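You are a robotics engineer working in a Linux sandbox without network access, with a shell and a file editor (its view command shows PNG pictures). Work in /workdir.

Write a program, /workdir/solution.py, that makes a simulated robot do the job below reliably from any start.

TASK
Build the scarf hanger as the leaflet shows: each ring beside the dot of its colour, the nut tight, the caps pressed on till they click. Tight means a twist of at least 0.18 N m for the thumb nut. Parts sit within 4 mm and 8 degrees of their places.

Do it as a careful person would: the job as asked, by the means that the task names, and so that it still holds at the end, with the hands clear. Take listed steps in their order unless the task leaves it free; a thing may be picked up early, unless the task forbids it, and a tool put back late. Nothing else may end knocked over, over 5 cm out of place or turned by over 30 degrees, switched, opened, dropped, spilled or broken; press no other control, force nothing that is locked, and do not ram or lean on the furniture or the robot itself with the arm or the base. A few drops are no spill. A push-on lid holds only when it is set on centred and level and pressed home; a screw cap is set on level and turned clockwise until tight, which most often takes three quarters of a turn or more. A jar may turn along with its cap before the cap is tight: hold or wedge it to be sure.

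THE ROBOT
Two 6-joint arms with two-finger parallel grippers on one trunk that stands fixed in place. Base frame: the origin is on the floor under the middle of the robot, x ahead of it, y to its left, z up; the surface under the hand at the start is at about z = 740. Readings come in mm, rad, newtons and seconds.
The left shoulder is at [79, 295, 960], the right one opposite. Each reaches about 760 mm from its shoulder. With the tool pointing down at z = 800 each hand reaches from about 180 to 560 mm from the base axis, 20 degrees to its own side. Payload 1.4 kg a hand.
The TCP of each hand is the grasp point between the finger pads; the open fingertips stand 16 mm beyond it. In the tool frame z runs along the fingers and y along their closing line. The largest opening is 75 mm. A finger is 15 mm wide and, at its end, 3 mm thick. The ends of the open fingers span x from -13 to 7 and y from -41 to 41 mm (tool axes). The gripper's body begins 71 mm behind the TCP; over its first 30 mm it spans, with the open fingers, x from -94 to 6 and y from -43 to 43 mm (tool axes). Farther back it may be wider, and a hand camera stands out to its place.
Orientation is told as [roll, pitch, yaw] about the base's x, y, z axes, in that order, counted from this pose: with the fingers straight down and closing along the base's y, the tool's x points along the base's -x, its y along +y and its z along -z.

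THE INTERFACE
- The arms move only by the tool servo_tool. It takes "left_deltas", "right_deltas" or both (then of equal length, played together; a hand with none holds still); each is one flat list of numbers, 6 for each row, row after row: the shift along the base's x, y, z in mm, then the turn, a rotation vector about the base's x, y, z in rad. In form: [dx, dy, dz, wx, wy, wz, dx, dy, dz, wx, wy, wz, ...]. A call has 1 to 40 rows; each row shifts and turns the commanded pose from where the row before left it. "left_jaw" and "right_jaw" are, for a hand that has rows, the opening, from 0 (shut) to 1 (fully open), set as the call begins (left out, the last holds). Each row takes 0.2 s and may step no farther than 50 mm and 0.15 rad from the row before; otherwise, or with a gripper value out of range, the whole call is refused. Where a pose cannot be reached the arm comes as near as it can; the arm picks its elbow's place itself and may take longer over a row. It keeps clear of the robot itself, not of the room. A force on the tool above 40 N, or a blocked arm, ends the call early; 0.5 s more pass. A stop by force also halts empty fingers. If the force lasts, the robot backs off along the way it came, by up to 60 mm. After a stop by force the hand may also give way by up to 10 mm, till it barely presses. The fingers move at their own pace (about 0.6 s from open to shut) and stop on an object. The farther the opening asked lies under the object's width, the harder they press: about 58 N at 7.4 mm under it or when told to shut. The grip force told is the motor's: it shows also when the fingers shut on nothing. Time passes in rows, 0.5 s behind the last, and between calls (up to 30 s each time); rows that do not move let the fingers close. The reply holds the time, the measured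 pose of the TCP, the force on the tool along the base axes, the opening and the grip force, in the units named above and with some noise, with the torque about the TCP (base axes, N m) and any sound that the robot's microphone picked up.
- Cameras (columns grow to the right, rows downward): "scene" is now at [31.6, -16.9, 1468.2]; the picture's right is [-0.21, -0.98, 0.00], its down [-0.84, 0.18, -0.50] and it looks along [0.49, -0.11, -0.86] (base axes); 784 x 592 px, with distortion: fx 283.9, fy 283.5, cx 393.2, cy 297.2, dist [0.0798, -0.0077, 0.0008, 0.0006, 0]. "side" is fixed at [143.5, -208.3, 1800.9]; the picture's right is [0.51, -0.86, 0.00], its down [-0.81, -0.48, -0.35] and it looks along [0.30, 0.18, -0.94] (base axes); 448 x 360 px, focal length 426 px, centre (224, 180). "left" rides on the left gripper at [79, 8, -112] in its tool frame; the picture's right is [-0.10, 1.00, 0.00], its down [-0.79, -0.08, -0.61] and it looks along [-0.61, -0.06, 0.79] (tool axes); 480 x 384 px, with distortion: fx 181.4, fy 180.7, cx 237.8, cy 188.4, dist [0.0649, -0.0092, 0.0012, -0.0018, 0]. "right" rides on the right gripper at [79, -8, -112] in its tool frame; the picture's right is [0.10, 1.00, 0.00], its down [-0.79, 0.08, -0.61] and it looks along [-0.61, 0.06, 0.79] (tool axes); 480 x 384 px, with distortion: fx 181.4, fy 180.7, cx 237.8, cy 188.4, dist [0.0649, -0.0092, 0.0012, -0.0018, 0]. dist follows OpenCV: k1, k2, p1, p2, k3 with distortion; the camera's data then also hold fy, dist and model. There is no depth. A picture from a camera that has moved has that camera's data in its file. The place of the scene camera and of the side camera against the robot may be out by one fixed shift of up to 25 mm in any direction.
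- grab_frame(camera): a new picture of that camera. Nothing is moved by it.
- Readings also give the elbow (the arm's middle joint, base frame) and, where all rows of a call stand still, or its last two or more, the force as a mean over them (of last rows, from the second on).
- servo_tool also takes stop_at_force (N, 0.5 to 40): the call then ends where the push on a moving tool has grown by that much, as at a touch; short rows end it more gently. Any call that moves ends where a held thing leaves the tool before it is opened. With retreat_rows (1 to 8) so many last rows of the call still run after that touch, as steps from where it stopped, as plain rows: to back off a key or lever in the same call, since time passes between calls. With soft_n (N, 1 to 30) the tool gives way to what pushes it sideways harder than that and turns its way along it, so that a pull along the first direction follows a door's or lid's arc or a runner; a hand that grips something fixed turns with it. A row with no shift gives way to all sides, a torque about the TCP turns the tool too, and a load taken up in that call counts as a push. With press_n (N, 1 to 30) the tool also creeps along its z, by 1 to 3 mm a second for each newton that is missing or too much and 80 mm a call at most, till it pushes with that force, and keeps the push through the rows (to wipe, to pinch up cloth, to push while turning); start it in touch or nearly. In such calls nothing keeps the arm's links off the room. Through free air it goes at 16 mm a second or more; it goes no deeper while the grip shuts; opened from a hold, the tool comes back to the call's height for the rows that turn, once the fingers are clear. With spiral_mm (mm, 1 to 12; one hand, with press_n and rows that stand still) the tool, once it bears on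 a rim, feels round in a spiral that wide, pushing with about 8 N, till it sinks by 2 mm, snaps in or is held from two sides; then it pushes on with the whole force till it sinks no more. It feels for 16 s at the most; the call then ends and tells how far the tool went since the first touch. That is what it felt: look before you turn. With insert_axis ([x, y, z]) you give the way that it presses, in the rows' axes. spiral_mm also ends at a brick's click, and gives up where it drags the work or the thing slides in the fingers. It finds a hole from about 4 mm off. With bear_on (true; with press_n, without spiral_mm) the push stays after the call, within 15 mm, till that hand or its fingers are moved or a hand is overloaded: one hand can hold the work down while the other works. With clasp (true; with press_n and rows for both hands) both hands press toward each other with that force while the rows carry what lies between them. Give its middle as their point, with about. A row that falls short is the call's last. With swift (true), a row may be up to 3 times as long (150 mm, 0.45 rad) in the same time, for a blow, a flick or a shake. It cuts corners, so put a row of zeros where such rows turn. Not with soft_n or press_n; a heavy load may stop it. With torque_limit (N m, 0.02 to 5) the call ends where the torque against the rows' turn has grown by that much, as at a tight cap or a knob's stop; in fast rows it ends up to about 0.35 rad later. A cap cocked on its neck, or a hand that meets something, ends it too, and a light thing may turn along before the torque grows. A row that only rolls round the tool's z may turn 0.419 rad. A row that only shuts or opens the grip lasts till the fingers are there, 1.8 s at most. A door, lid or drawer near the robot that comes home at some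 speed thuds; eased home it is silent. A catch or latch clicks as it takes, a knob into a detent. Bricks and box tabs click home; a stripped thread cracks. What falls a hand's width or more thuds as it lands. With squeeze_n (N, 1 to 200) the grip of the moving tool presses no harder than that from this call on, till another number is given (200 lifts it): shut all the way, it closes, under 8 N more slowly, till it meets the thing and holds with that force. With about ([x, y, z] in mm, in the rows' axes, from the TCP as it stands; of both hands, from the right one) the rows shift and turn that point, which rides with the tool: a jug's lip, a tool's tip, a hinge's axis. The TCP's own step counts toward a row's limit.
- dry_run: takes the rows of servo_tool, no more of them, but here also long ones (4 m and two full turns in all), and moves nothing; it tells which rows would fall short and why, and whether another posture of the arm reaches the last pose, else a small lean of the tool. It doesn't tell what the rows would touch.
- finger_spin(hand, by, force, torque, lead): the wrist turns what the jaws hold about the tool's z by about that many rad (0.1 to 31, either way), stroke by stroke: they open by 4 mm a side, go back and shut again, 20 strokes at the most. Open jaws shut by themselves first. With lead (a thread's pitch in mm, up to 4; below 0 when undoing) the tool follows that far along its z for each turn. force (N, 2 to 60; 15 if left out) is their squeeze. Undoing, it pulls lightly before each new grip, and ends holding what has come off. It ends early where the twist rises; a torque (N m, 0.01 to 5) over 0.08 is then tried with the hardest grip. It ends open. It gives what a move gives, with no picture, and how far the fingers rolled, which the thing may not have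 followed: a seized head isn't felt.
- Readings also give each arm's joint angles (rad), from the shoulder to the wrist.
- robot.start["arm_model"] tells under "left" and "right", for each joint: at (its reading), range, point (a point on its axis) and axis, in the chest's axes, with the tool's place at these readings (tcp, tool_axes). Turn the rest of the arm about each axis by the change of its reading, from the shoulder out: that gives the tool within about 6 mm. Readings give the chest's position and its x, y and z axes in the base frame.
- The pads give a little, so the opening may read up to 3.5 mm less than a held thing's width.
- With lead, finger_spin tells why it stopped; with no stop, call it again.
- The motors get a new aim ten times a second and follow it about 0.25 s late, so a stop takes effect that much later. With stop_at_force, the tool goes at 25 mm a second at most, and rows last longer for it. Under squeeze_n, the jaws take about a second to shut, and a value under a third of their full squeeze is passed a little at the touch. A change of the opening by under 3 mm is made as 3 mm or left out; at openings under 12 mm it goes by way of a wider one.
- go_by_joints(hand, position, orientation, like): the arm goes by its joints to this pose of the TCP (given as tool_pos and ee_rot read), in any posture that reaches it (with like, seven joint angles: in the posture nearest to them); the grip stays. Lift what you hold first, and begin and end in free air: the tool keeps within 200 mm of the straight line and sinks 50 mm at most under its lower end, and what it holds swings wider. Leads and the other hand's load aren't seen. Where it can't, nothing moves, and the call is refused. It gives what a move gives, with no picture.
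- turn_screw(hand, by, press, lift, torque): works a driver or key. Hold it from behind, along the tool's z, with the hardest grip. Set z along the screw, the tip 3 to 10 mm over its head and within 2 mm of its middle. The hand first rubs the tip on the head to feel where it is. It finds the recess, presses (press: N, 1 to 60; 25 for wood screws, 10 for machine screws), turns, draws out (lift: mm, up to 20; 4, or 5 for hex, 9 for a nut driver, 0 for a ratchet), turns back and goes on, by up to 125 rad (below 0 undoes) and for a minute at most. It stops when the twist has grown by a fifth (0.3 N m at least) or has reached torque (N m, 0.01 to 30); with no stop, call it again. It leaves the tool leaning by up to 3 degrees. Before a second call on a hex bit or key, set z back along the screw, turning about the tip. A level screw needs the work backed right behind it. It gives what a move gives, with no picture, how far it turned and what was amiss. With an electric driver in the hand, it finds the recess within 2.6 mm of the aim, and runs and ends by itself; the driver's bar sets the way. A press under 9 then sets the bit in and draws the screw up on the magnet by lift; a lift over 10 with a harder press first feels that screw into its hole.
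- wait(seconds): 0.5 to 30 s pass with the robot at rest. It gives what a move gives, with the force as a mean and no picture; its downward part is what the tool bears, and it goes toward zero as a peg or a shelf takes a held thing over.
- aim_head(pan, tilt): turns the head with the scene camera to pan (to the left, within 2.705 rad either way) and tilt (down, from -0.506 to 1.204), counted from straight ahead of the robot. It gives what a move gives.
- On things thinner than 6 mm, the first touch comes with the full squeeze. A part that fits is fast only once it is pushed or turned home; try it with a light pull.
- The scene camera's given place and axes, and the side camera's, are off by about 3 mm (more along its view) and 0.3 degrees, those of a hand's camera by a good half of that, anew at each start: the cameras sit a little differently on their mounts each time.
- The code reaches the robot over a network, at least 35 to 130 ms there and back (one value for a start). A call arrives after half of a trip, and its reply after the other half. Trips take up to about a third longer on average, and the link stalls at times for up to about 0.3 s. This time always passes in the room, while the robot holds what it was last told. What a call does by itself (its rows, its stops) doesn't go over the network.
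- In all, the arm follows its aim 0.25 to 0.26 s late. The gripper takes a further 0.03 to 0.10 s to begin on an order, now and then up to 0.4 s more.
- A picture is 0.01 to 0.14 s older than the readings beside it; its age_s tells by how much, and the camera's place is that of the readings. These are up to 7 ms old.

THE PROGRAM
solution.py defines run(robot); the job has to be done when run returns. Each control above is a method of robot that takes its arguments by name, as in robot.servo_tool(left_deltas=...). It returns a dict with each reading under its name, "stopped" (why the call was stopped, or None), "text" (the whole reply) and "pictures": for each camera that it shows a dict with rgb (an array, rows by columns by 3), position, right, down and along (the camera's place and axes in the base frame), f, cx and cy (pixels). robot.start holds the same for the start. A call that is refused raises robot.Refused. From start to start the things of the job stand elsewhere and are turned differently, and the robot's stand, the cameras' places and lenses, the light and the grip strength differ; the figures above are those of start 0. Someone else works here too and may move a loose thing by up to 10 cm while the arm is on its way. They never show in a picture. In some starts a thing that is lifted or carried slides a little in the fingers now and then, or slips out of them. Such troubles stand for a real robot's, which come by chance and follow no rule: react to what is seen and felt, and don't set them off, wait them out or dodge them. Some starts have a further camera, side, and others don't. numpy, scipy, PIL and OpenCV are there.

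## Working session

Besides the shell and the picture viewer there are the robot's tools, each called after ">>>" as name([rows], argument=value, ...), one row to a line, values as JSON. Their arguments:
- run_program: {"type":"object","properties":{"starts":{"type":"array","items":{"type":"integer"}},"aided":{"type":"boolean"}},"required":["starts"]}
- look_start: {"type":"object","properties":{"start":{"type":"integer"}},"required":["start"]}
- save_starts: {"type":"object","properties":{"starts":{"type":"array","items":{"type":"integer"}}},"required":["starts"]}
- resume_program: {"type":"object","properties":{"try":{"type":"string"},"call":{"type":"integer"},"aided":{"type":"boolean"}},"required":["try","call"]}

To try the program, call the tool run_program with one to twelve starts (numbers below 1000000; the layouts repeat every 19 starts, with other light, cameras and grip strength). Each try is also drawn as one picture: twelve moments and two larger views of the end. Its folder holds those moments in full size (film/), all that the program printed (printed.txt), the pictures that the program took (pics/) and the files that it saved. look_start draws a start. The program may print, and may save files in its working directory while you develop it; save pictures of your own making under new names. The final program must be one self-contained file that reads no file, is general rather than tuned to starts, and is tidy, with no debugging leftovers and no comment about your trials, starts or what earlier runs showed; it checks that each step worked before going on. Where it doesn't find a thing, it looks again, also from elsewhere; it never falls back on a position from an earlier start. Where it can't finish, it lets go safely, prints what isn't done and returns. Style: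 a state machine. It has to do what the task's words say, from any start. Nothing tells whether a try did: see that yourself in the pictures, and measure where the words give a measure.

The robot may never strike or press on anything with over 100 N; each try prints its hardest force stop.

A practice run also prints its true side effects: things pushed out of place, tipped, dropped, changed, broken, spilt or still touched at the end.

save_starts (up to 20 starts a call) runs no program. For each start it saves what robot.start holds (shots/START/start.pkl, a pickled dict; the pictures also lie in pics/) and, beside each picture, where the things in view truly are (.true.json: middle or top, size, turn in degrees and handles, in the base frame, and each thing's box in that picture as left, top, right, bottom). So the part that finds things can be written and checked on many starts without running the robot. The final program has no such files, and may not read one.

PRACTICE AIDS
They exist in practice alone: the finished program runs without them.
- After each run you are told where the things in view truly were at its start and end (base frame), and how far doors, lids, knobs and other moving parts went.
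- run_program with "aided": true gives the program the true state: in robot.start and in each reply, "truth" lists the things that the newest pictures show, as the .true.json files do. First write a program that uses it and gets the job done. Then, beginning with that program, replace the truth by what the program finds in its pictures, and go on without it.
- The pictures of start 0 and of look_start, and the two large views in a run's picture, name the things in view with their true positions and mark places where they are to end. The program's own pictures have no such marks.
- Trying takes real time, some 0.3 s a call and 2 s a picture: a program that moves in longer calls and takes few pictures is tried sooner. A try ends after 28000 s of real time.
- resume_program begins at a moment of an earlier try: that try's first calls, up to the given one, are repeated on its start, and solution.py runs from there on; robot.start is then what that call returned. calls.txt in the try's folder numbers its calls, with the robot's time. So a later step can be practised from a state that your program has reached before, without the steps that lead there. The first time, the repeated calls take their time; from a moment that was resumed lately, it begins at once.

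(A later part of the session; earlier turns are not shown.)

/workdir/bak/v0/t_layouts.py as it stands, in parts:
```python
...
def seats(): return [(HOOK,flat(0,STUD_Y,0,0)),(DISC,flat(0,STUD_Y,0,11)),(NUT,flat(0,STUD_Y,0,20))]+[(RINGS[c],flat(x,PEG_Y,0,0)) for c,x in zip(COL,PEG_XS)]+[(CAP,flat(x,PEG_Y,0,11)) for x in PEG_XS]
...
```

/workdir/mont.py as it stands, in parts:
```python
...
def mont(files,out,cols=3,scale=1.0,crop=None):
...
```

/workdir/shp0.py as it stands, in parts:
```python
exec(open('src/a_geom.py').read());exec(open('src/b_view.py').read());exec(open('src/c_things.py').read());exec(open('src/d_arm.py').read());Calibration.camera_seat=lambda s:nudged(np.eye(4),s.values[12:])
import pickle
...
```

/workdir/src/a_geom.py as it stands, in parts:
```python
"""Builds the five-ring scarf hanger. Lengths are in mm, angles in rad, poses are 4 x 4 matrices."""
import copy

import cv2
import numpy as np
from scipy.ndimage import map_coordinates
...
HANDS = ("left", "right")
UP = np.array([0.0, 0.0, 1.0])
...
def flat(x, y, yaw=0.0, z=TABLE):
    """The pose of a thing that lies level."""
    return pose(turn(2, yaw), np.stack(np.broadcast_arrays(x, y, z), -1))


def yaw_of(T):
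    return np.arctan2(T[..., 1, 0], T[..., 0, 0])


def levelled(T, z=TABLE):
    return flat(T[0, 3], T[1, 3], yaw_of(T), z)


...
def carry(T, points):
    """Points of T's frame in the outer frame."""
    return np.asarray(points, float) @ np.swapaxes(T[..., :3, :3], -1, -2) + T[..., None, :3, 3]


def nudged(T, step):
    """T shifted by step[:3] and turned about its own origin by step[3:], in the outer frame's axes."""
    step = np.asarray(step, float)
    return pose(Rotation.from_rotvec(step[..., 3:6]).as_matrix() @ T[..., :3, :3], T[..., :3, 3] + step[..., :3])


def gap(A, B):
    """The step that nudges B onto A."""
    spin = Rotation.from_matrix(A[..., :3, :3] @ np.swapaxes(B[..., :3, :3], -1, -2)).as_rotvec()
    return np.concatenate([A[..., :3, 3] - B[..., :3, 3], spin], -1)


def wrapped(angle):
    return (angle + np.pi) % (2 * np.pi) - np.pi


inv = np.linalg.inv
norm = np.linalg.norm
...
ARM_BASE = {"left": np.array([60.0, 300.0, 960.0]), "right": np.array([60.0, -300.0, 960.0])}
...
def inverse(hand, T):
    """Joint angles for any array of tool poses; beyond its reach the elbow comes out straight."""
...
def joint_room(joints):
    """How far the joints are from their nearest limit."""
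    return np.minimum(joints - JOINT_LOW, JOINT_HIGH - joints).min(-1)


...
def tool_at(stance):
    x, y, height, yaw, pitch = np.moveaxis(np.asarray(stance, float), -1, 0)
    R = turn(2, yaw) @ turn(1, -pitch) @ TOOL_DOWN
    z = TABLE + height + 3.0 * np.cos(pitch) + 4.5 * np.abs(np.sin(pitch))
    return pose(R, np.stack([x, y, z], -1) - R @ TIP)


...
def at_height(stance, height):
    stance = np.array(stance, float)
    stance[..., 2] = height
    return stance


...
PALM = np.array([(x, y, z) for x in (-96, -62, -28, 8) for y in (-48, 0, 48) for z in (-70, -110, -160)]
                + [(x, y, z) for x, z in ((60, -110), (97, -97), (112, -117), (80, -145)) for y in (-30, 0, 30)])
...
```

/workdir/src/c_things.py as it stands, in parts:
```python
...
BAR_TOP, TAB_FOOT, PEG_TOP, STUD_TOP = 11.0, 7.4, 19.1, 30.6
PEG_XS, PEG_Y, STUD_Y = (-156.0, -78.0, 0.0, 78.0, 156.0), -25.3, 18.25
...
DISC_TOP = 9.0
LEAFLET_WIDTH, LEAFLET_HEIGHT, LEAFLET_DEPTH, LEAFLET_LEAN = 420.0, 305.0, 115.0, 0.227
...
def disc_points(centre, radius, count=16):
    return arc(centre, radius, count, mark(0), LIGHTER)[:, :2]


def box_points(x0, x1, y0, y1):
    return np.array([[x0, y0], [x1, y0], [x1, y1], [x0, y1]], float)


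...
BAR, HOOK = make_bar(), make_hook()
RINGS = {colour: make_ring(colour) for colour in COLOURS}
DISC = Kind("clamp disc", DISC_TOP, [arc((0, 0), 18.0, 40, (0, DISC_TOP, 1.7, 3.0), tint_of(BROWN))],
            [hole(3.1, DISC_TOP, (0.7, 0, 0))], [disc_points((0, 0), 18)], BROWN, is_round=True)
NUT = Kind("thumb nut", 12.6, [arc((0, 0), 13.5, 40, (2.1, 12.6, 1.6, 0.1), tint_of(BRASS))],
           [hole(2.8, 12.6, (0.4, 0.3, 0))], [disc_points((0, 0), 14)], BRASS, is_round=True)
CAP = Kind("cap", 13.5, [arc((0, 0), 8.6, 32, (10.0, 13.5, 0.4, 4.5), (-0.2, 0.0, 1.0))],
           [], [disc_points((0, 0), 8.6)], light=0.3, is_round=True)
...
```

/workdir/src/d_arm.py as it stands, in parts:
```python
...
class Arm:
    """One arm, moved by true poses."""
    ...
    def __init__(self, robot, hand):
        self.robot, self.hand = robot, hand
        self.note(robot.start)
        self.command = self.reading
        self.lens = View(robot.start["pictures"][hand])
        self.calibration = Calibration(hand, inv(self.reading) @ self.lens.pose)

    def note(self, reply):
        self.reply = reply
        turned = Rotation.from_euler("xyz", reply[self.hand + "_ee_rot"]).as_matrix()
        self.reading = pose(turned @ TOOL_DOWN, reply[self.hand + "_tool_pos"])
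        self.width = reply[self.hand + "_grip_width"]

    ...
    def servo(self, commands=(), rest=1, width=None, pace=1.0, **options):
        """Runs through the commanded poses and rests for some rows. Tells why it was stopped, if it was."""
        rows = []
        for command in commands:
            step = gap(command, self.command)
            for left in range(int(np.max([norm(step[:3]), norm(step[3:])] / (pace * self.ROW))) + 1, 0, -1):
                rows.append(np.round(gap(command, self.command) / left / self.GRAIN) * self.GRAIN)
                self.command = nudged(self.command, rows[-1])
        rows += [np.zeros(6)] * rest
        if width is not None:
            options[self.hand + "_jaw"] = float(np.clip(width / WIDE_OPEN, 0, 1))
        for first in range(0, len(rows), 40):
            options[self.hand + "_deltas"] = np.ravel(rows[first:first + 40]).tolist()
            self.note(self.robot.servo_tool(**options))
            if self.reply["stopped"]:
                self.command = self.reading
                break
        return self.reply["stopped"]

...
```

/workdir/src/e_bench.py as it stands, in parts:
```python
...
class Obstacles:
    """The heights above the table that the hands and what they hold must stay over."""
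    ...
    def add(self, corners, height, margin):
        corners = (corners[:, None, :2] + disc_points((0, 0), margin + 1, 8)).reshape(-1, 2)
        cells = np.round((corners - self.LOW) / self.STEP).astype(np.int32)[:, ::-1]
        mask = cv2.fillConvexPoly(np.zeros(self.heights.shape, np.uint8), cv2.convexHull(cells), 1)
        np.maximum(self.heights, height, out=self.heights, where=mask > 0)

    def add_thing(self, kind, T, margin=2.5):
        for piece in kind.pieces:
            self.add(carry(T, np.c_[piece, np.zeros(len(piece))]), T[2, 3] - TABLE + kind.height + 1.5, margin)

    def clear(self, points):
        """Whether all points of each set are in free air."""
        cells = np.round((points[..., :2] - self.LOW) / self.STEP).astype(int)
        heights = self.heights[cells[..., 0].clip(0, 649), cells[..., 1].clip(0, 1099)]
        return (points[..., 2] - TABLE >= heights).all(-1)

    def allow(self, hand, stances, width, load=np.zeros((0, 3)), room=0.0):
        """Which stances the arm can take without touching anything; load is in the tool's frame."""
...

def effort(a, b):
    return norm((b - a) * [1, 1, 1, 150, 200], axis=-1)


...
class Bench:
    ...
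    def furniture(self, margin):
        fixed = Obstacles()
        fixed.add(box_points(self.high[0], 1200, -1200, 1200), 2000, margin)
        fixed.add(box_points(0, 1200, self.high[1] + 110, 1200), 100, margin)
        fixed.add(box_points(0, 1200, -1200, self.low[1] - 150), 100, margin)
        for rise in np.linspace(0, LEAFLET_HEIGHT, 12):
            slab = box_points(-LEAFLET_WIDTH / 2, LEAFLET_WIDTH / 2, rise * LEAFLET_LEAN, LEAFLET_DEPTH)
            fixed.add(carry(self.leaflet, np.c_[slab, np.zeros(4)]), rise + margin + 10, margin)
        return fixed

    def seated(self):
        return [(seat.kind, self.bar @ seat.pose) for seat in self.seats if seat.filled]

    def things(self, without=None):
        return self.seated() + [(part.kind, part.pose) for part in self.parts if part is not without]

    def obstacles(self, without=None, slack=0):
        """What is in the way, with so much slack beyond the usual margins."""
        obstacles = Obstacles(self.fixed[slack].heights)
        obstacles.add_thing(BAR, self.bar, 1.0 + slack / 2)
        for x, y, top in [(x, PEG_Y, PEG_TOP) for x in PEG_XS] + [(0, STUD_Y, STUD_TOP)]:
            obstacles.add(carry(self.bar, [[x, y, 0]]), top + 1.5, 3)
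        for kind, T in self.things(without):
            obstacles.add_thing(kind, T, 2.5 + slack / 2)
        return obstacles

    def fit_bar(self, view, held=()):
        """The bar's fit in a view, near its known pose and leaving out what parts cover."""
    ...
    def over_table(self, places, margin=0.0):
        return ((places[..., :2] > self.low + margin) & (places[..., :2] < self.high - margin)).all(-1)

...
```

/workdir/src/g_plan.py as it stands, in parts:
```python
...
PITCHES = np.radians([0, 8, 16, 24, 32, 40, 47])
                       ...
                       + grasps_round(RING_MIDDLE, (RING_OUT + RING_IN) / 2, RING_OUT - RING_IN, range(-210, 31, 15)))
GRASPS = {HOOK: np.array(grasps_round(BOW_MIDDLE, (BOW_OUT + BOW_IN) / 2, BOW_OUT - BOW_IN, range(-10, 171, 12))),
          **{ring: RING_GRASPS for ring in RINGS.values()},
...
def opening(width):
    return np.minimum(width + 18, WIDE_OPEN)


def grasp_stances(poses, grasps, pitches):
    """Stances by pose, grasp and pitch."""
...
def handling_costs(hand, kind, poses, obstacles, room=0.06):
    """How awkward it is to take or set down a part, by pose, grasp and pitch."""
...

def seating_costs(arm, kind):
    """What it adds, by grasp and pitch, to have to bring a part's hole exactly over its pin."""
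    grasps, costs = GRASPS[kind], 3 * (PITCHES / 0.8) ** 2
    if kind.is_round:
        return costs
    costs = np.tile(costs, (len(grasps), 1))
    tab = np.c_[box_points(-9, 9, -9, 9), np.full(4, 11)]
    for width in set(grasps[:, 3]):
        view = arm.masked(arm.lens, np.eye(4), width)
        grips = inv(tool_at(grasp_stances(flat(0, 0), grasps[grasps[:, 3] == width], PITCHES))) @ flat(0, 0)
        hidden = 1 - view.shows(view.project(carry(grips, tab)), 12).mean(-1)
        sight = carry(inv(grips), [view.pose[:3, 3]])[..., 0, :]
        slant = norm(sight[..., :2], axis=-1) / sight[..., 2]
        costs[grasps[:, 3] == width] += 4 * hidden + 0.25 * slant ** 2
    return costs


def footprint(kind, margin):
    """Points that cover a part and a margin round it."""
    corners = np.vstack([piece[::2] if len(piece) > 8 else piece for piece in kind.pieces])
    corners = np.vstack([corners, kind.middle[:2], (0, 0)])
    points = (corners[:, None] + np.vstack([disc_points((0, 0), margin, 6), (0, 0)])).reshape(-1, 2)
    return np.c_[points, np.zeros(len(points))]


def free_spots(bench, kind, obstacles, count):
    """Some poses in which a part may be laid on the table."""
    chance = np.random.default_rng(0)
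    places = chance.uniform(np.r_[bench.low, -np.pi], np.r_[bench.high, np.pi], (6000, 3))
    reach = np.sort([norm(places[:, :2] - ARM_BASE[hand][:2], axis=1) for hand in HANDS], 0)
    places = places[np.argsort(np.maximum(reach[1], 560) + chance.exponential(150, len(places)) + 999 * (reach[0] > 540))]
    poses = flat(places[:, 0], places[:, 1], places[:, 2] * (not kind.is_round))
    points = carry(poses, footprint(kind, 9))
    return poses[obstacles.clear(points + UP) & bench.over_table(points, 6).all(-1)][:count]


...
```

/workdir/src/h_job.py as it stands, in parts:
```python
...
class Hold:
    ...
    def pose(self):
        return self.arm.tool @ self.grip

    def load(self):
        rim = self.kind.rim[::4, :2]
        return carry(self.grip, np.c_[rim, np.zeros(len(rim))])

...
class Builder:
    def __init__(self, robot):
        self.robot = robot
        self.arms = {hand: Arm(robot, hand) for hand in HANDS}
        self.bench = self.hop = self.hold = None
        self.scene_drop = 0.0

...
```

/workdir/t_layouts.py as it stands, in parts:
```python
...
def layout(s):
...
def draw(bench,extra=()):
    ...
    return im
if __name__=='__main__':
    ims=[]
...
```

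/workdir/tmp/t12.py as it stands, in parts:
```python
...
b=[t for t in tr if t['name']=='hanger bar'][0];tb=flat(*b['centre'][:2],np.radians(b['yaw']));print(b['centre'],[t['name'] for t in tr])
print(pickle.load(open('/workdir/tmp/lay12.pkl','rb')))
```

View /workdir/tmp/a.png

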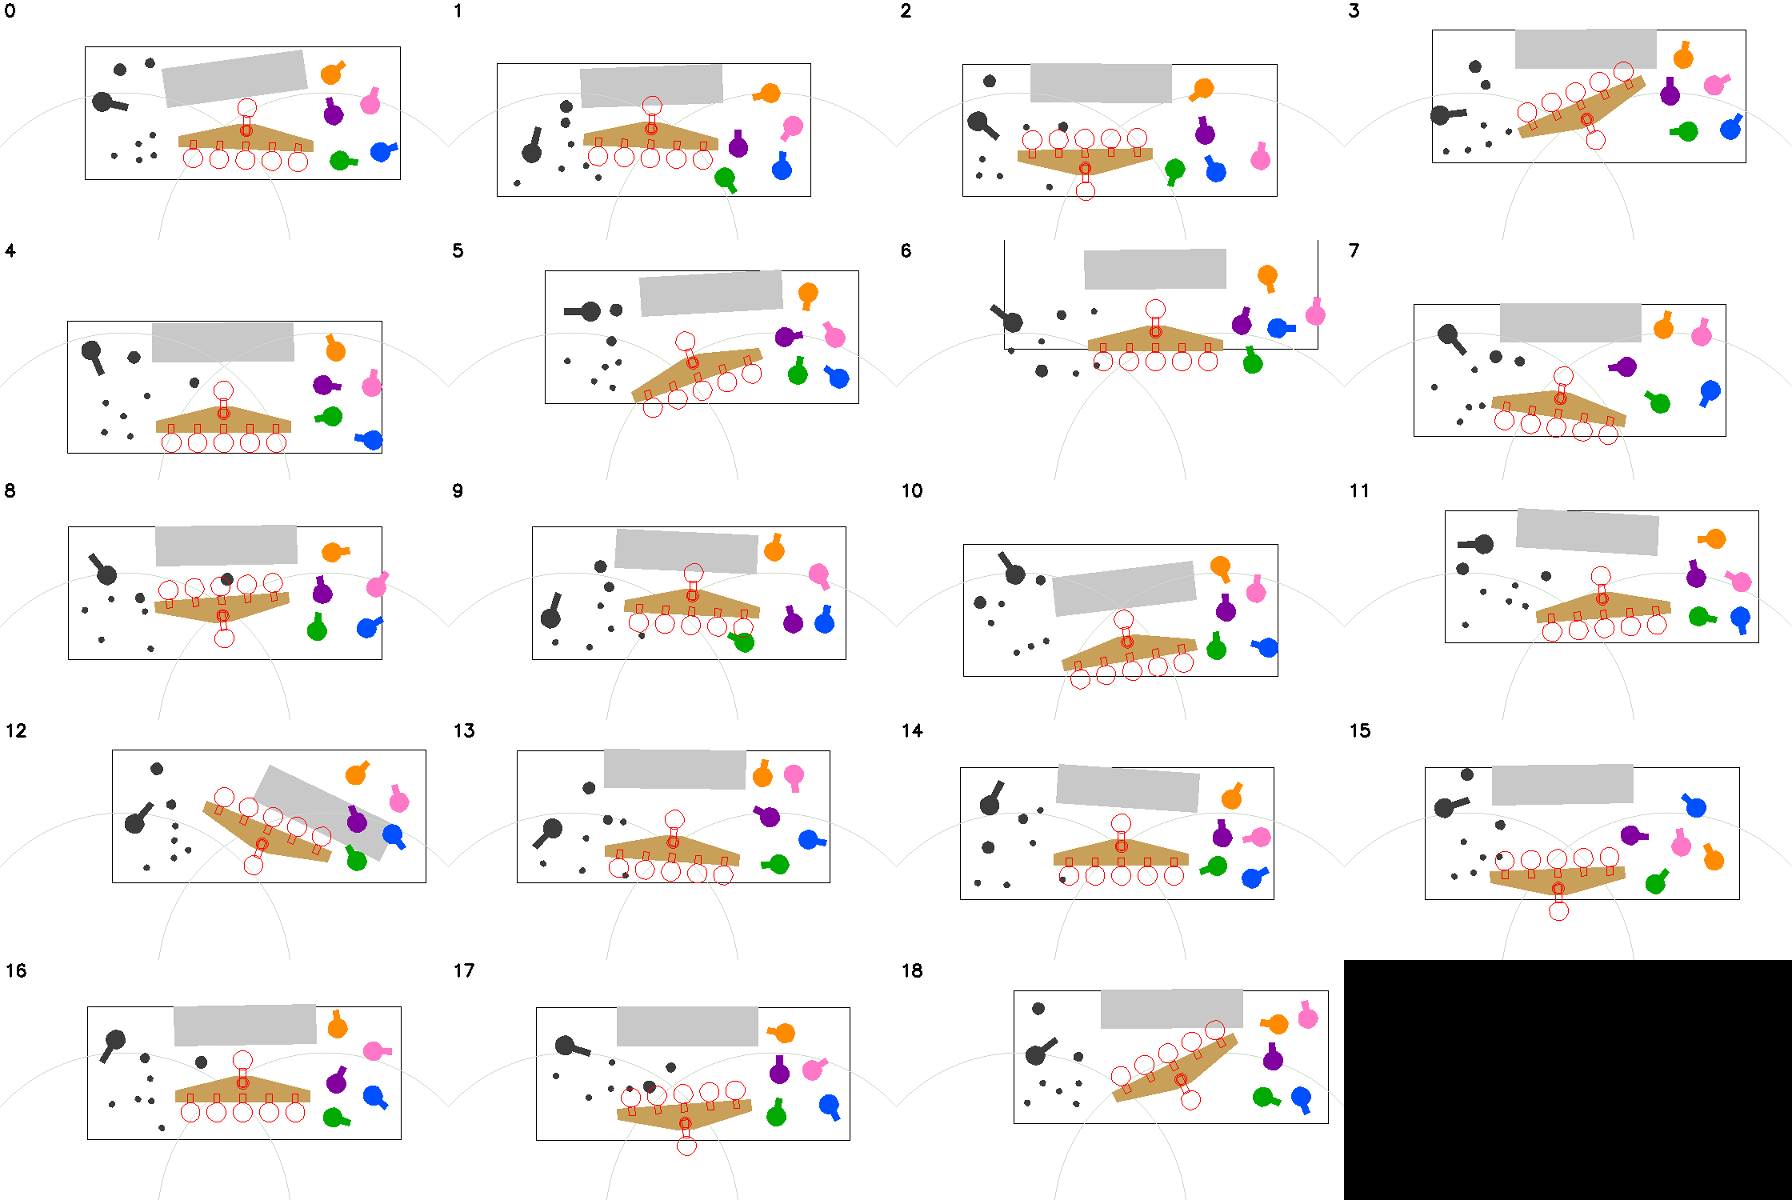

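```bash
cd /workdir && python3 - <<'E'
import pickle,glob
for f in sorted(glob.glob('/workdir/src/a*.py')): exec(open(f).read())
lo,hi,lf,cs=pickle.load(open('tmp/lay12.pkl','rb'));pickle.dump((lo,hi,flat(619,-108,np.radians(-89)),cs),open('tmp/lay12.pkl','wb'))
lo,hi,lf,cs=pickle.load(open('tmp/lay6.pkl','rb'));lo[0]=400;hi[0]=795;lo[1]=-630;hi[1]=420;pickle.dump((lo,hi,lf,cs),open('tmp/lay6.pkl','wb'))
def sub(p,*pairs):
    s=open(p).read()
    for a,b in pairs:
        assert s.count(a)==1,(p,a,s.count(a))
        s=s.replace(a,b)
    open(p,'w').write(s)
sub('src/e_bench.py',
('''            slab = box_points(-LEAFLET_WIDTH / 2, LEAFLET_WIDTH / 2, rise * LEAFLET_LEAN, LEAFLET_DEPTH)
''','''            back = LEAFLET_HEIGHT * LEAFLET_LEAN + 4 if rise else LEAFLET_DEPTH
            slab = box_points(-LEAFLET_WIDTH / 2, LEAFLET_WIDTH / 2, rise * LEAFLET_LEAN, back)
'''),
('''    def things(self, without=None):
        return self.seated() + [(part.kind, part.pose) for part in self.parts if part is not without]
''','''    def things(self, without=None):
        return self.seated() + [(part.kind, part.pose) for part in self.parts if part is not without]

    def reserved(self, site):
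        """The room that the hanger needs on the table: at its site, and for the bar's way there."""
        zone = Obstacles()
        for seat in self.seats:
            if not seat.filled and not seat.kind.is_round:
                zone.add_thing(seat.kind, site @ seat.pose, 12)
        if site is not self.bar:
            for T in slide(self.bar, site):
                zone.add_thing(BAR, T, 12)
        return zone
'''),
('''        obstacles.add_thing(BAR, self.bar, 1.0 + slack / 2)
        for x, y, top in [(x, PEG_Y, PEG_TOP) for x in PEG_XS] + [(0, STUD_Y, STUD_TOP)]:
            obstacles.add(carry(self.bar, [[x, y, 0]]), top + 1.5, 3)
''','''        if without is not BAR:
            obstacles.add_thing(BAR, self.bar, 1.0 + slack / 2)
            for x, y, top in [(x, PEG_Y, PEG_TOP) for x in PEG_XS] + [(0, STUD_Y, STUD_TOP)]:
                obstacles.add(carry(self.bar, [[x, y, 0]]), top + 1.5, 3)
'''),
('''def effort(a, b):''','''def slide(start, goal, count=12):
    """Poses on the straight way from one pose to another."""
    return nudged(start, np.linspace(0, 1, count)[:, None] * gap(goal, start))


def effort(a, b):'''))
s=open('src/g_plan.py').read()
s=s[:s.index('def free_spots')]
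s=s.replace('''GRASPS = {HOOK:''','''BAR_GRASPS = np.array([(side * x, (back - 37.5) / 2, yaw, back + 37.5)
                       for x, back in ((117, 16), (182, 0)) for side in (-1, 1) for yaw in (0, np.pi)])
GRASPS = {BAR: BAR_GRASPS,
          HOOK:''')
s=s.replace("def seating_costs(arm, kind):","@functools.cache\ndef seating_costs(arm, kind):")
s+='''def lies_in(zone, part):
    return not zone.clear(carry(levelled(part.pose), footprint(part.kind, 0)) + UP)


def free_spots(bench, kind, obstacles, count):
    """Some poses in which a part may be laid on the table, those that both arms reach first."""
    chance = np.random.default_rng(0)
    places = chance.uniform(np.r_[bench.low, -np.pi], np.r_[bench.high, np.pi], (6000, 3))
    nearer, farther = np.sort([norm(places[:, :2] - ARM_BASE[hand][:2], axis=1) for hand in HANDS], 0)
    places = places[np.argsort(np.maximum(farther, 560) + chance.exponential(150, len(places)) + 999 * (nearer > 540))]
    poses = flat(places[:, 0], places[:, 1], places[:, 2] * (not kind.is_round))
    points = carry(poses, footprint(kind, 9)) + UP
    return poses[obstacles.clear(points) & bench.over_table(points, 6).all(-1)][:count]


class Hop:
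    """One carry of a part: by which arm and grasp, and to which pose on the table or to which seat."""

    def __init__(self, part, arm, grasp, pitch, goal, end_grasp, seat, cost):
        self.part, self.arm, self.grasp, self.pitch = part, arm, grasp, pitch
        self.goal, self.end_grasp, self.seat, self.cost = goal, end_grasp, seat, cost


def plan_hop(bench, arms, part, zone, seat=None):
    """The first carry of the easiest chain that takes a part to its seat, by way of up to two spots on the
    table where it changes hands or grasp. Without a seat, the carry to a spot outside the zone."""
    kind, obstacles, roomy = part.kind, bench.obstacles(part), bench.obstacles(part, slack=8)
    taken = Obstacles(np.maximum(roomy.heights, zone.heights))
    known = np.array([part.pose] + ([bench.bar @ seat.pose] if seat else []))
    for spot_count in (0, 160, 400) if seat else (160, 400):
        poses = np.r_[known, free_spots(bench, kind, taken, spot_count)]
        spots = slice(len(known), None)
        costs = np.stack([np.r_[handling_costs(arm.hand, kind, known, obstacles),
                                handling_costs(arm.hand, kind, poses[spots], roomy, room=0.16)] for arm in arms], 1)
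        to_go = np.full(len(poses), np.inf)
        if seat:
            costs[1] += [np.broadcast_to(seating_costs(arm, kind), costs.shape[2:]) for arm in arms]
            to_go[1] = 0
        else:
            to_go[spots] = norm(poses[spots, :2, 3] - part.pose[:2, 3], axis=1) / 500
        # A round part need not be set down with the yaw that it was taken with.
        links = costs.min(2, keepdims=True) if kind.is_round else costs
        shape, links = links.shape, links.reshape(len(poses), -1)
        for _ in range(2 if seat else 0):
            to_go[spots] = 1 + (links[spots] + (links + to_go[:, None]).min(0)).min(1)
        totals = 1 + links[0] + links + to_go[:, None]
        if totals.min() < (5 if spot_count else 2.2):
            break
    if not np.isfinite(totals.min()):
        return None
    node, k, first, pitch = np.unravel_index(totals.argmin(), shape)
    last = first
    if kind.is_round:
        yaws = GRASPS[kind][:, 2]
        twist = np.abs(wrapped(yaws + yaw_of(poses[node]) - (yaws + yaw_of(poses[0]))[:, None]))
        both = costs[0, k, :, pitch, None] + costs[node, k, :, pitch] + 0.02 * twist
        first, last = np.unravel_index(both.argmin(), both.shape)
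    return Hop(part, arms[k], GRASPS[kind][first], PITCHES[pitch], poses[node], GRASPS[kind][last],
               seat if node < len(known) else None, totals.min())


def plan_slide(bench, arms, site, obstacles):
    """The easiest way to slide the bar to a site."""
    way = slide(bench.bar, site, 4)
    costs = np.array([handling_costs(arm.hand, BAR, way, obstacles).max(0) for arm in arms])
    costs += np.abs(BAR_GRASPS[:, :1]) / 300
    k, grasp, pitch = np.unravel_index(costs.argmin(), costs.shape)
    return Hop(None, arms[k], BAR_GRASPS[grasp], PITCHES[pitch], site, BAR_GRASPS[grasp], None, costs.min())


SPIN_RADIUS, NUT_GRIP_HEIGHT, NUT_OPENING = 116.0, BAR_TOP + DISC_TOP + 3, 42.0


def longest_stroke(hand, stud, obstacles):
    """The widest range of yaws through which a hand can turn over the stud."""
    yaws = np.arange(-3.1, 3.1, 0.1)
    stances = np.stack(np.broadcast_arrays(*stud[:2], NUT_GRIP_HEIGHT, yaws, 0.0), -1)
    free = (obstacles.allow(hand, stances, NUT_OPENING, room=0.1)
            & obstacles.allow(hand, at_height(stances, 50), NUT_OPENING, room=0.03))
    runs = np.flatnonzero(np.diff(np.r_[0, free, 0])).reshape(-1, 2)
    first, end = max(runs, key=np.diff, default=(0, 1))
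    return yaws[first], yaws[end - 1]


def steadying_stance(hand, bar, stud, obstacles):
    """Where a hand can best hold its end of the bar down, clear of the hand that turns the nut."""
    obstacles = Obstacles(obstacles.heights)
    obstacles.add(disc_points(stud[:2], SPIN_RADIUS), 2000, 16)
    end = 184 * np.sign(bar[1, 0] * ARM_BASE[hand][1])
    spots = np.array([(end, -20, yaw, 0) for yaw in np.radians(range(0, 360, 15))])
    stances = at_height(grasp_stances(bar, spots, PITCHES).reshape(-1, 5), BAR_TOP + 4)
    stances = stances[obstacles.allow(hand, stances, 0, room=0.1)
                      & obstacles.allow(hand, at_height(stances, 40), 0, room=0.03)]
    if not len(stances):
        return None
    nearest = norm(carry(tool_at(stances), PALM)[..., :2] - stud[:2], axis=-1).min(-1)
    room = joint_room(inverse(hand, tool_at(stances)))
    return stances[np.argmin(stances[:, 4] + 2 * np.maximum(0.4 - room, 0) + np.maximum(165 - nearest, 0) / 30)]


class Tightening:
    """How one arm turns the nut, from the high yaw to the low one, while its peer holds the bar."""

    def __init__(self, arm, bar, obstacles):
        self.arm, self.stud = arm, carry(bar, [[0, STUD_Y, 0]])[0]
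        self.low, self.high = longest_stroke(arm.hand, self.stud, obstacles)
        self.steady = steadying_stance(arm.peer.hand, bar, self.stud, obstacles)
        possible = self.steady is not None and self.high - self.low > 0.8
        self.cost = 4 / (self.high - self.low) - 1 + self.steady[4] if possible else np.inf


def building_cost(bench, arms, site, slack):
    """How awkward it is to build the hanger at a site."""
    fixed, cost = bench.fixed[slack], 0.0
    points = np.vstack([carry(site, footprint(BAR, 0))]
                       + [carry(site @ seat.pose, footprint(seat.kind, 0)) for seat in bench.seats])
    if not (fixed.clear(points + UP) and bench.over_table(points, 3 * slack - 10).all()):
        return np.inf
    for kind in (HOOK, *RINGS.values(), CAP):
        poses = np.array([site @ seat.pose for seat in bench.seats if seat.kind is kind])
        costs = [handling_costs(arm.hand, kind, poses, fixed) + seating_costs(arm, kind) for arm in arms]
        cost += np.min(costs, (0, 2, 3)).sum()
    return cost + min(Tightening(arm, site, fixed).cost for arm in arms)


def choose_site(bench, arms):
    """Where to build: where the bar lies, unless it is much easier elsewhere."""
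    def clearing_cost(site):
        zone = bench.reserved(site)
        return sum(lies_in(zone, part) for part in bench.parts)

    best, least = bench.bar, building_cost(bench, arms, bench.bar, 0) + clearing_cost(bench.bar) - 3
    x, y, yaw = *bench.bar[:2, 3], yaw_of(bench.bar)
    sites = [flat(x + dx, y + dy, yaw + share * (np.sign(yaw) * np.pi / 2 - yaw))
             for dx in range(-180, 141, 10) for dy in (0, -35, 35, -70, 70) for share in (1, 0.5)]
    for site in sites if least > 2 else []:
        cost = norm(gap(site, bench.bar) * [1, 1, 1, 0, 0, 200]) / 100
        if cost < least:
            cost += building_cost(bench, arms, site, 8)
        if cost < least:
            cost += clearing_cost(site) + plan_slide(bench, arms, site, bench.fixed[0]).cost
        if cost < least:
            best, least = site, cost
    note("site", least, gap(best, bench.bar))
    return best
'''
open('src/g_plan.py','w').write(s)
sub('src/a_geom.py',("import copy\n","import copy\nimport enum\nimport functools\n"))
sub('src/d_arm.py',
('''        self.robot, self.hand = robot, hand
        self.note(robot.start)
''','''        self.robot, self.hand, self.peer = robot, hand, None
        self.read(robot.start)
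'''),("    def note(self, reply):","    def read(self, reply):"),
('''            self.note(self.robot.servo_tool(**options))
            if self.reply["stopped"]:
                self.command = self.reading
                break
''','''            reply = self.robot.servo_tool(**options)
            self.read(reply)
            self.peer.read(reply)
            if reply["stopped"]:
                self.command, self.peer.command = self.reading, self.peer.reading
                break
'''))
sub('src/h_job.py',('''        self.arms = {hand: Arm(robot, hand) for hand in HANDS}
''','''        self.arms = left, right = [Arm(robot, hand) for hand in HANDS]
        left.peer, right.peer = right, left
'''))
E
cat > t_site.py <<'E'
exec(open('/workdir/t_layouts.py').read().split("if __name__")[0])
ims=[]
for s in map(int,sys.argv[1:]) if sys.argv[1:] else range(19):
    B=layout(s);be=B.bench;t0=time.time();print(s,'now %.1f'%building_cost(be,B.arms,be.bar,0),end=' ');site=choose_site(be,B.arms)
    im=draw(be,[(BAR,site)]+[(t.kind,site@t.pose) for t in be.seats[:8]]);cv2.putText(im,str(s),(5,20),0,.7,(0,0,0),2);ims.append(im[:300]);o='   %.0fs'%(time.time()-t0)
    zone=be.reserved(site)
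    for p in [p for p in be.parts if lies_in(zone,p)]:
        h=plan_hop(be,B.arms,p,zone);o+=' clear:%s%s'%(p.kind.name[0],'%.1f'%h.cost if h else 'XX')
        if h: p.pose=h.goal
    if site is not be.bar: o+=' slide%.1f'%plan_slide(be,B.arms,site,be.obstacles(BAR)).cost
    be.bar=site
    for t in be.seats:
        ps=[p for p in be.parts if p.kind is t.kind]
        if not ps: o+=' ?';continue
        h=plan_hop(be,B.arms,ps[0],be.reserved(be.bar),t);o+=' %s%s'%(t.kind.name[0],'%.1f'%h.cost if h else 'XX')
        be.parts.remove(ps[0]);t.filled=True
        if t.kind is NUT: o+='(%.1f)'%min(Tightening(a,be.bar,be.obstacles()).cost for a in B.arms)
    print(o,'%.0fs'%(time.time()-t0),flush=True)
import mont;mont.mont(ims,"/workdir/tmp/a.png",4,.8)
E
timeout 570 python3 t_site.py
```

```text
0 now inf site inf [0. 0. 0. 0. 0. 0.]
   0s h5.6 c3.1 tXX(2.4) p1.2 o2.4 g1.1 b1.1 p1.2 c1.0 c1.0 c1.0 c2.0 c2.0 4s
1 now inf site 5.35 [-70.    35.     0.     0.     0.     0.03]
   1s clear:c1.2 clear:c1.3 slide0.4 h2.7 c3.0 t1.0(0.7) p2.1 o2.0 g1.0 b1.1 p1.1 c1.0 c1.0 c1.0 c1.0 c1.0 4s
2 now inf site 4.91 [ 30.   -35.     0.     0.     0.    -0.01]
   1s clear:t1.3 slide0.4 h1.1 c3.5 t1.0(0.1) p2.7 o2.6 g1.7 b2.7 p2.2 c1.1 c1.0 c1.0 c1.0 c1.0 4s
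3 now inf site 4.41 [-20.    0.    0.    0.    0.   -0.2]
   1s slide0.4 h1.5 c2.4 t1.2(0.8) p3.6 o3.7 g1.8 b3.5 p2.9 c2.0 c2.0 c2.0 c1.0 c1.0 4s
4 now 0.3 site -2.71 [0. 0. 0. 0. 0. 0.]
   0s h1.7 c3.0 t2.4(0.0) p1.2 o1.2 g1.0 b1.0 p1.1 c1.0 c1.0 c1.0 c1.0 c1.0 1s
5 now inf site 3.35 [10.    0.    0.    0.    0.   -0.33]
   1s slide0.4 h4.7 c3.4 t2.4(0.8) p1.6 o3.3 g1.1 b1.2 p1.2 c1.0 c1.0 c1.1 c2.4 c2.7 3s
6 now inf site 6.05 [-30. -70.   0.   0.   0.   0.]
   2s clear:g1.1 slide0.4 h4.4 c3.4 t2.7(2.8) p3.0 oXX g1.2 b2.0 p1.2 c1.2 c3.0 c2.0 c2.0 c2.0 6s
7 now inf site 2.19 [20.    0.    0.    0.    0.    0.14]
   1s slide0.4 h1.7 c2.4 t2.4(0.8) p1.7 o3.0 g1.2 b1.1 p2.1 c1.0 c1.0 c1.0 c1.0 c1.0 3s
8 now 5.2 site 3.18 [0. 0. 0. 0. 0. 0.]
   1s clear:c2.3 h1.1 c1.0 t1.0(0.8) p3.6 o2.8 g2.7 b2.7 p2.7 c2.0 c2.0 c1.0 c1.0 c1.0 5s
9 now inf site 5.13 [-50.     0.     0.     0.     0.     0.05]
   1s clear:g1.3 clear:c1.1 slide0.4 h3.5 c3.0 t1.1(0.8) p1.3 o3.7 g1.2 b1.2 p1.2 c1.0 c1.0 c1.0 c1.8 c2.3 3s
10 now inf site inf [0. 0. 0. 0. 0. 0.]
   0s h6.3 c1.0 t3.6(1.8) p1.2 o3.0 g1.1 b1.2 p1.1 c1.0 c1.0 c1.0 c1.0 c2.2 2s
11 now 1.7 site -1.31 [0. 0. 0. 0. 0. 0.]
   0s h4.6 c2.1 t2.3(0.8) p1.2 o3.0 g1.1 b1.1 p1.2 c1.0 c1.0 c1.8 c2.1 c2.1 2s
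12 now inf site 8.66 [0.   0.   0.   0.   0.   0.38]
   1s slide0.4 h1.4 c3.5 t2.2(0.8) p3.3 o4.8 g1.9 b1.7 p2.8 c2.0 c2.0 c2.0 c2.1 c1.1 4s
13 now inf site 3.73 [ 10.   -70.     0.     0.     0.     0.07]
   1s clear:g1.1 slide0.4 h3.7 c3.4 t2.4(0.8) p3.1 o3.6 g1.2 b1.1 p1.2 c1.0 c1.0 c1.1 c2.5 c2.6 6s
14 now 6.6 site 3.37 [-30.  35.   0.   0.   0.   0.]
   3s clear:c1.2 slide0.4 h2.7 c1.0 t1.0(0.8) p1.2 o1.9 g1.1 b1.1 p1.1 c1.0 c1.0 c1.0 c1.0 c1.2 5s
15 now inf site 6.65 [ 80.   -70.     0.     0.     0.    -0.02]
   2s clear:p1.1 clear:c1.1 slide0.4 h2.1 cXX t1.3(0.8) p1.4 o1.4 g1.3 b2.2 p2.2 c2.0 c2.0 c1.1 c1.0 c1.0 9s
16 now 3.3 site 0.26 [0. 0. 0. 0. 0. 0.]
   0s h3.7 c2.4 t1.6(0.8) p1.1 o3.6 g1.1 b1.1 p1.1 c1.0 c1.0 c1.0 c2.0 c2.0 4s
17 now inf site 7.44 [ 60.   -35.     0.     0.     0.    -0.03]
   3s clear:c1.2 clear:t2.0 clear:c1.1 slide0.4 h2.1 c1.0 t1.0(0.8) p2.7 o3.0 g2.2 b1.2 p2.2 c2.0 c2.0 c1.3 c1.2 c1.0 9s
18 now inf site 4.23 [-20.    35.     0.     0.     0.    -0.23]
   1s slide0.4 h2.2 c3.5 t2.0(0.8) p5.2 o3.7 g1.2 b1.2 p2.5 c1.8 c2.0 c2.0 c1.8 c1.0 8s
```

View /workdir/tmp/a.png

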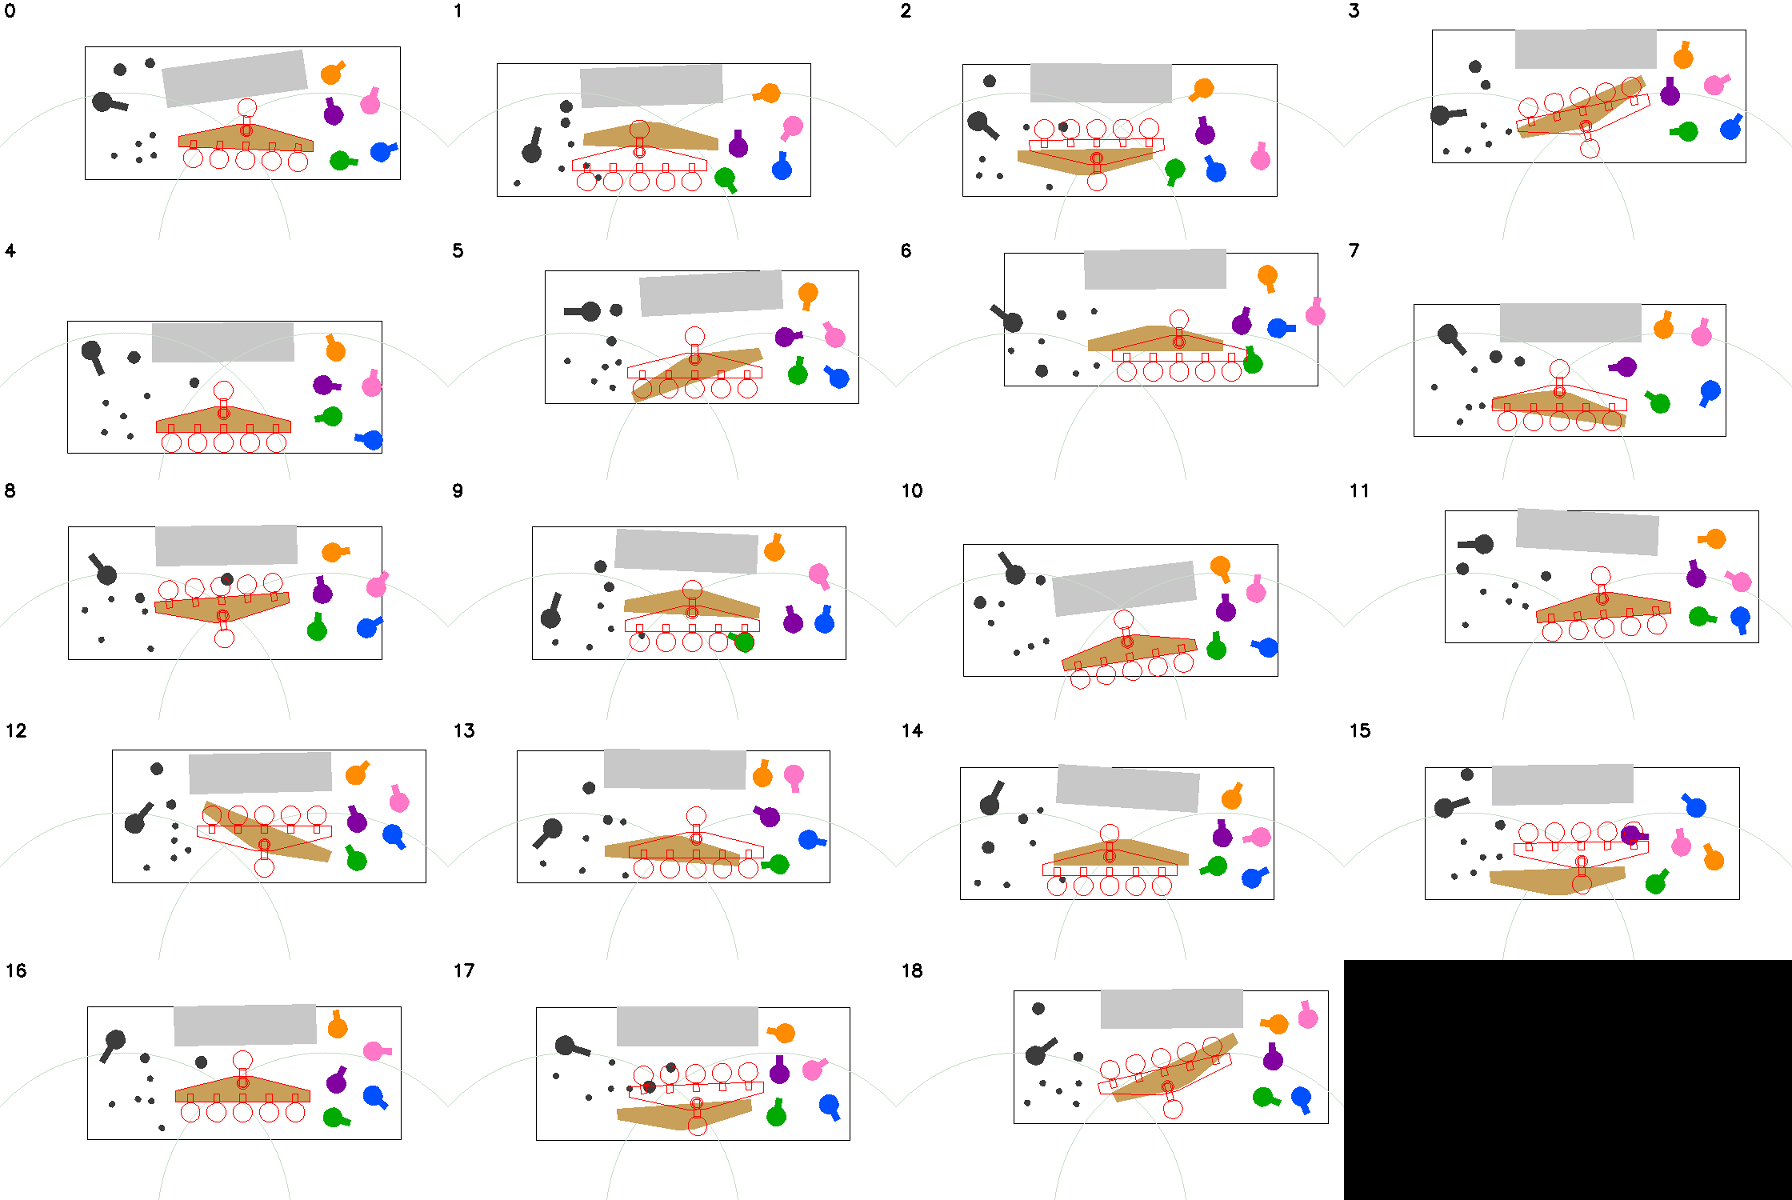

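```bash
cd /workdir && cat > tmp/t1.py <<'E'
exec(open('/workdir/t_layouts.py').read().split("if __name__")[0])
for s,k,hand in ((0,NUT,'left'),(15,DISC,'left'),(6,RINGS['orange'],'right')):
    B=layout(s);be=B.bench;p=[p for p in be.parts if p.kind is k][0];print(s,p.pose[:2,3],p.place,'%.0f'%np.degrees(yaw_of(p.pose)),be.high,carry(inv(be.leaflet),[p.pose[:3,3]]))
    P=np.radians([0,8,16,24,32,40,47,54,60])
    st=grasp_stances(p.pose,GRASPS[k],P);room=joint_room(inverse(hand,tool_at(st)));print(' best room by pitch',room.max(0))
    for nm,ob in (('none',Obstacles()),('fixed',be.fixed[0]),('tight',be.furniture(6)),('all',be.obstacles(p))):
        w=opening(GRASPS[k][-1,3]);a=ob.allow(hand,st,w,room=.06);b=ob.allow(hand,st+(0,0,30,0,0),60,room=.03);print('  ',nm,a.sum(0),(a&b).sum(0))
E
python3 tmp/t1.py; python3 - <<'E'
import cv2,sys
sys.path.insert(0,'/workdir');import mont,glob
fs=[]
for s in (0,15,6,10):
    fs+=[f'/workdir/shots/{s}/pics/000_scene.png']
mont.mont(fs,'/workdir/tmp/a.png',2,1.8,(150,120,620,400))
E
```

```text
0 [647. 221.] [647. 221.] -97 [695. 415.] [[-243.28  138.26    0.  ]]
 best room by pitch [-0.18 -0.18 -0.18  0.1   0.61  0.87  0.92  0.94  0.9 ]
   none [ 0  0  0  2  9 10 11  0  0] [ 0  0  0  0  8  9 11  0  0]
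   fixed [0 0 0 0 0 0 0 0 0] [0 0 0 0 0 0 0 0 0]
   tight [0 0 0 0 0 0 0 0 0] [0 0 0 0 0 0 0 0 0]
   all [0 0 0 0 0 0 0 0 0] [0 0 0 0 0 0 0 0 0]
15 [672. 301.] [672. 301.] 20 [694.  425.5] [[-283.97   91.05    0.  ]]
 best room by pitch [-0.18 -0.18 -0.18 -0.18  0.38  0.73  0.86  0.88  0.88]
   none [0 0 0 0 5 9 9 0 0] [0 0 0 0 5 8 9 0 0]
   fixed [0 0 0 0 0 0 0 0 0] [0 0 0 0 0 0 0 0 0]
   tight [0 0 0 0 0 0 0 0 0] [0 0 0 0 0 0 0 0 0]
   all [0 0 0 0 0 0 0 0 0] [0 0 0 0 0 0 0 0 0]
6 [ 687.79 -447.97] [ 718.07 -440.98] 103 [795. 346.] [[343.21  -4.92   0.  ]]
 best room by pitch [-0.18 -0.18 -0.18 -0.18 -0.18 -0.18  0.2   0.53  0.66]
   none [0 0 0 0 0 0 5 0 0] [0 0 0 0 0 0 5 0 0]
   fixed [0 0 0 0 0 0 5 0 0] [0 0 0 0 0 0 5 0 0]
   tight [0 0 0 0 0 0 5 0 0] [0 0 0 0 0 0 5 0 0]
   all [0 0 0 0 0 0 0 0 0] [0 0 0 0 0 0 0 0 0]
```

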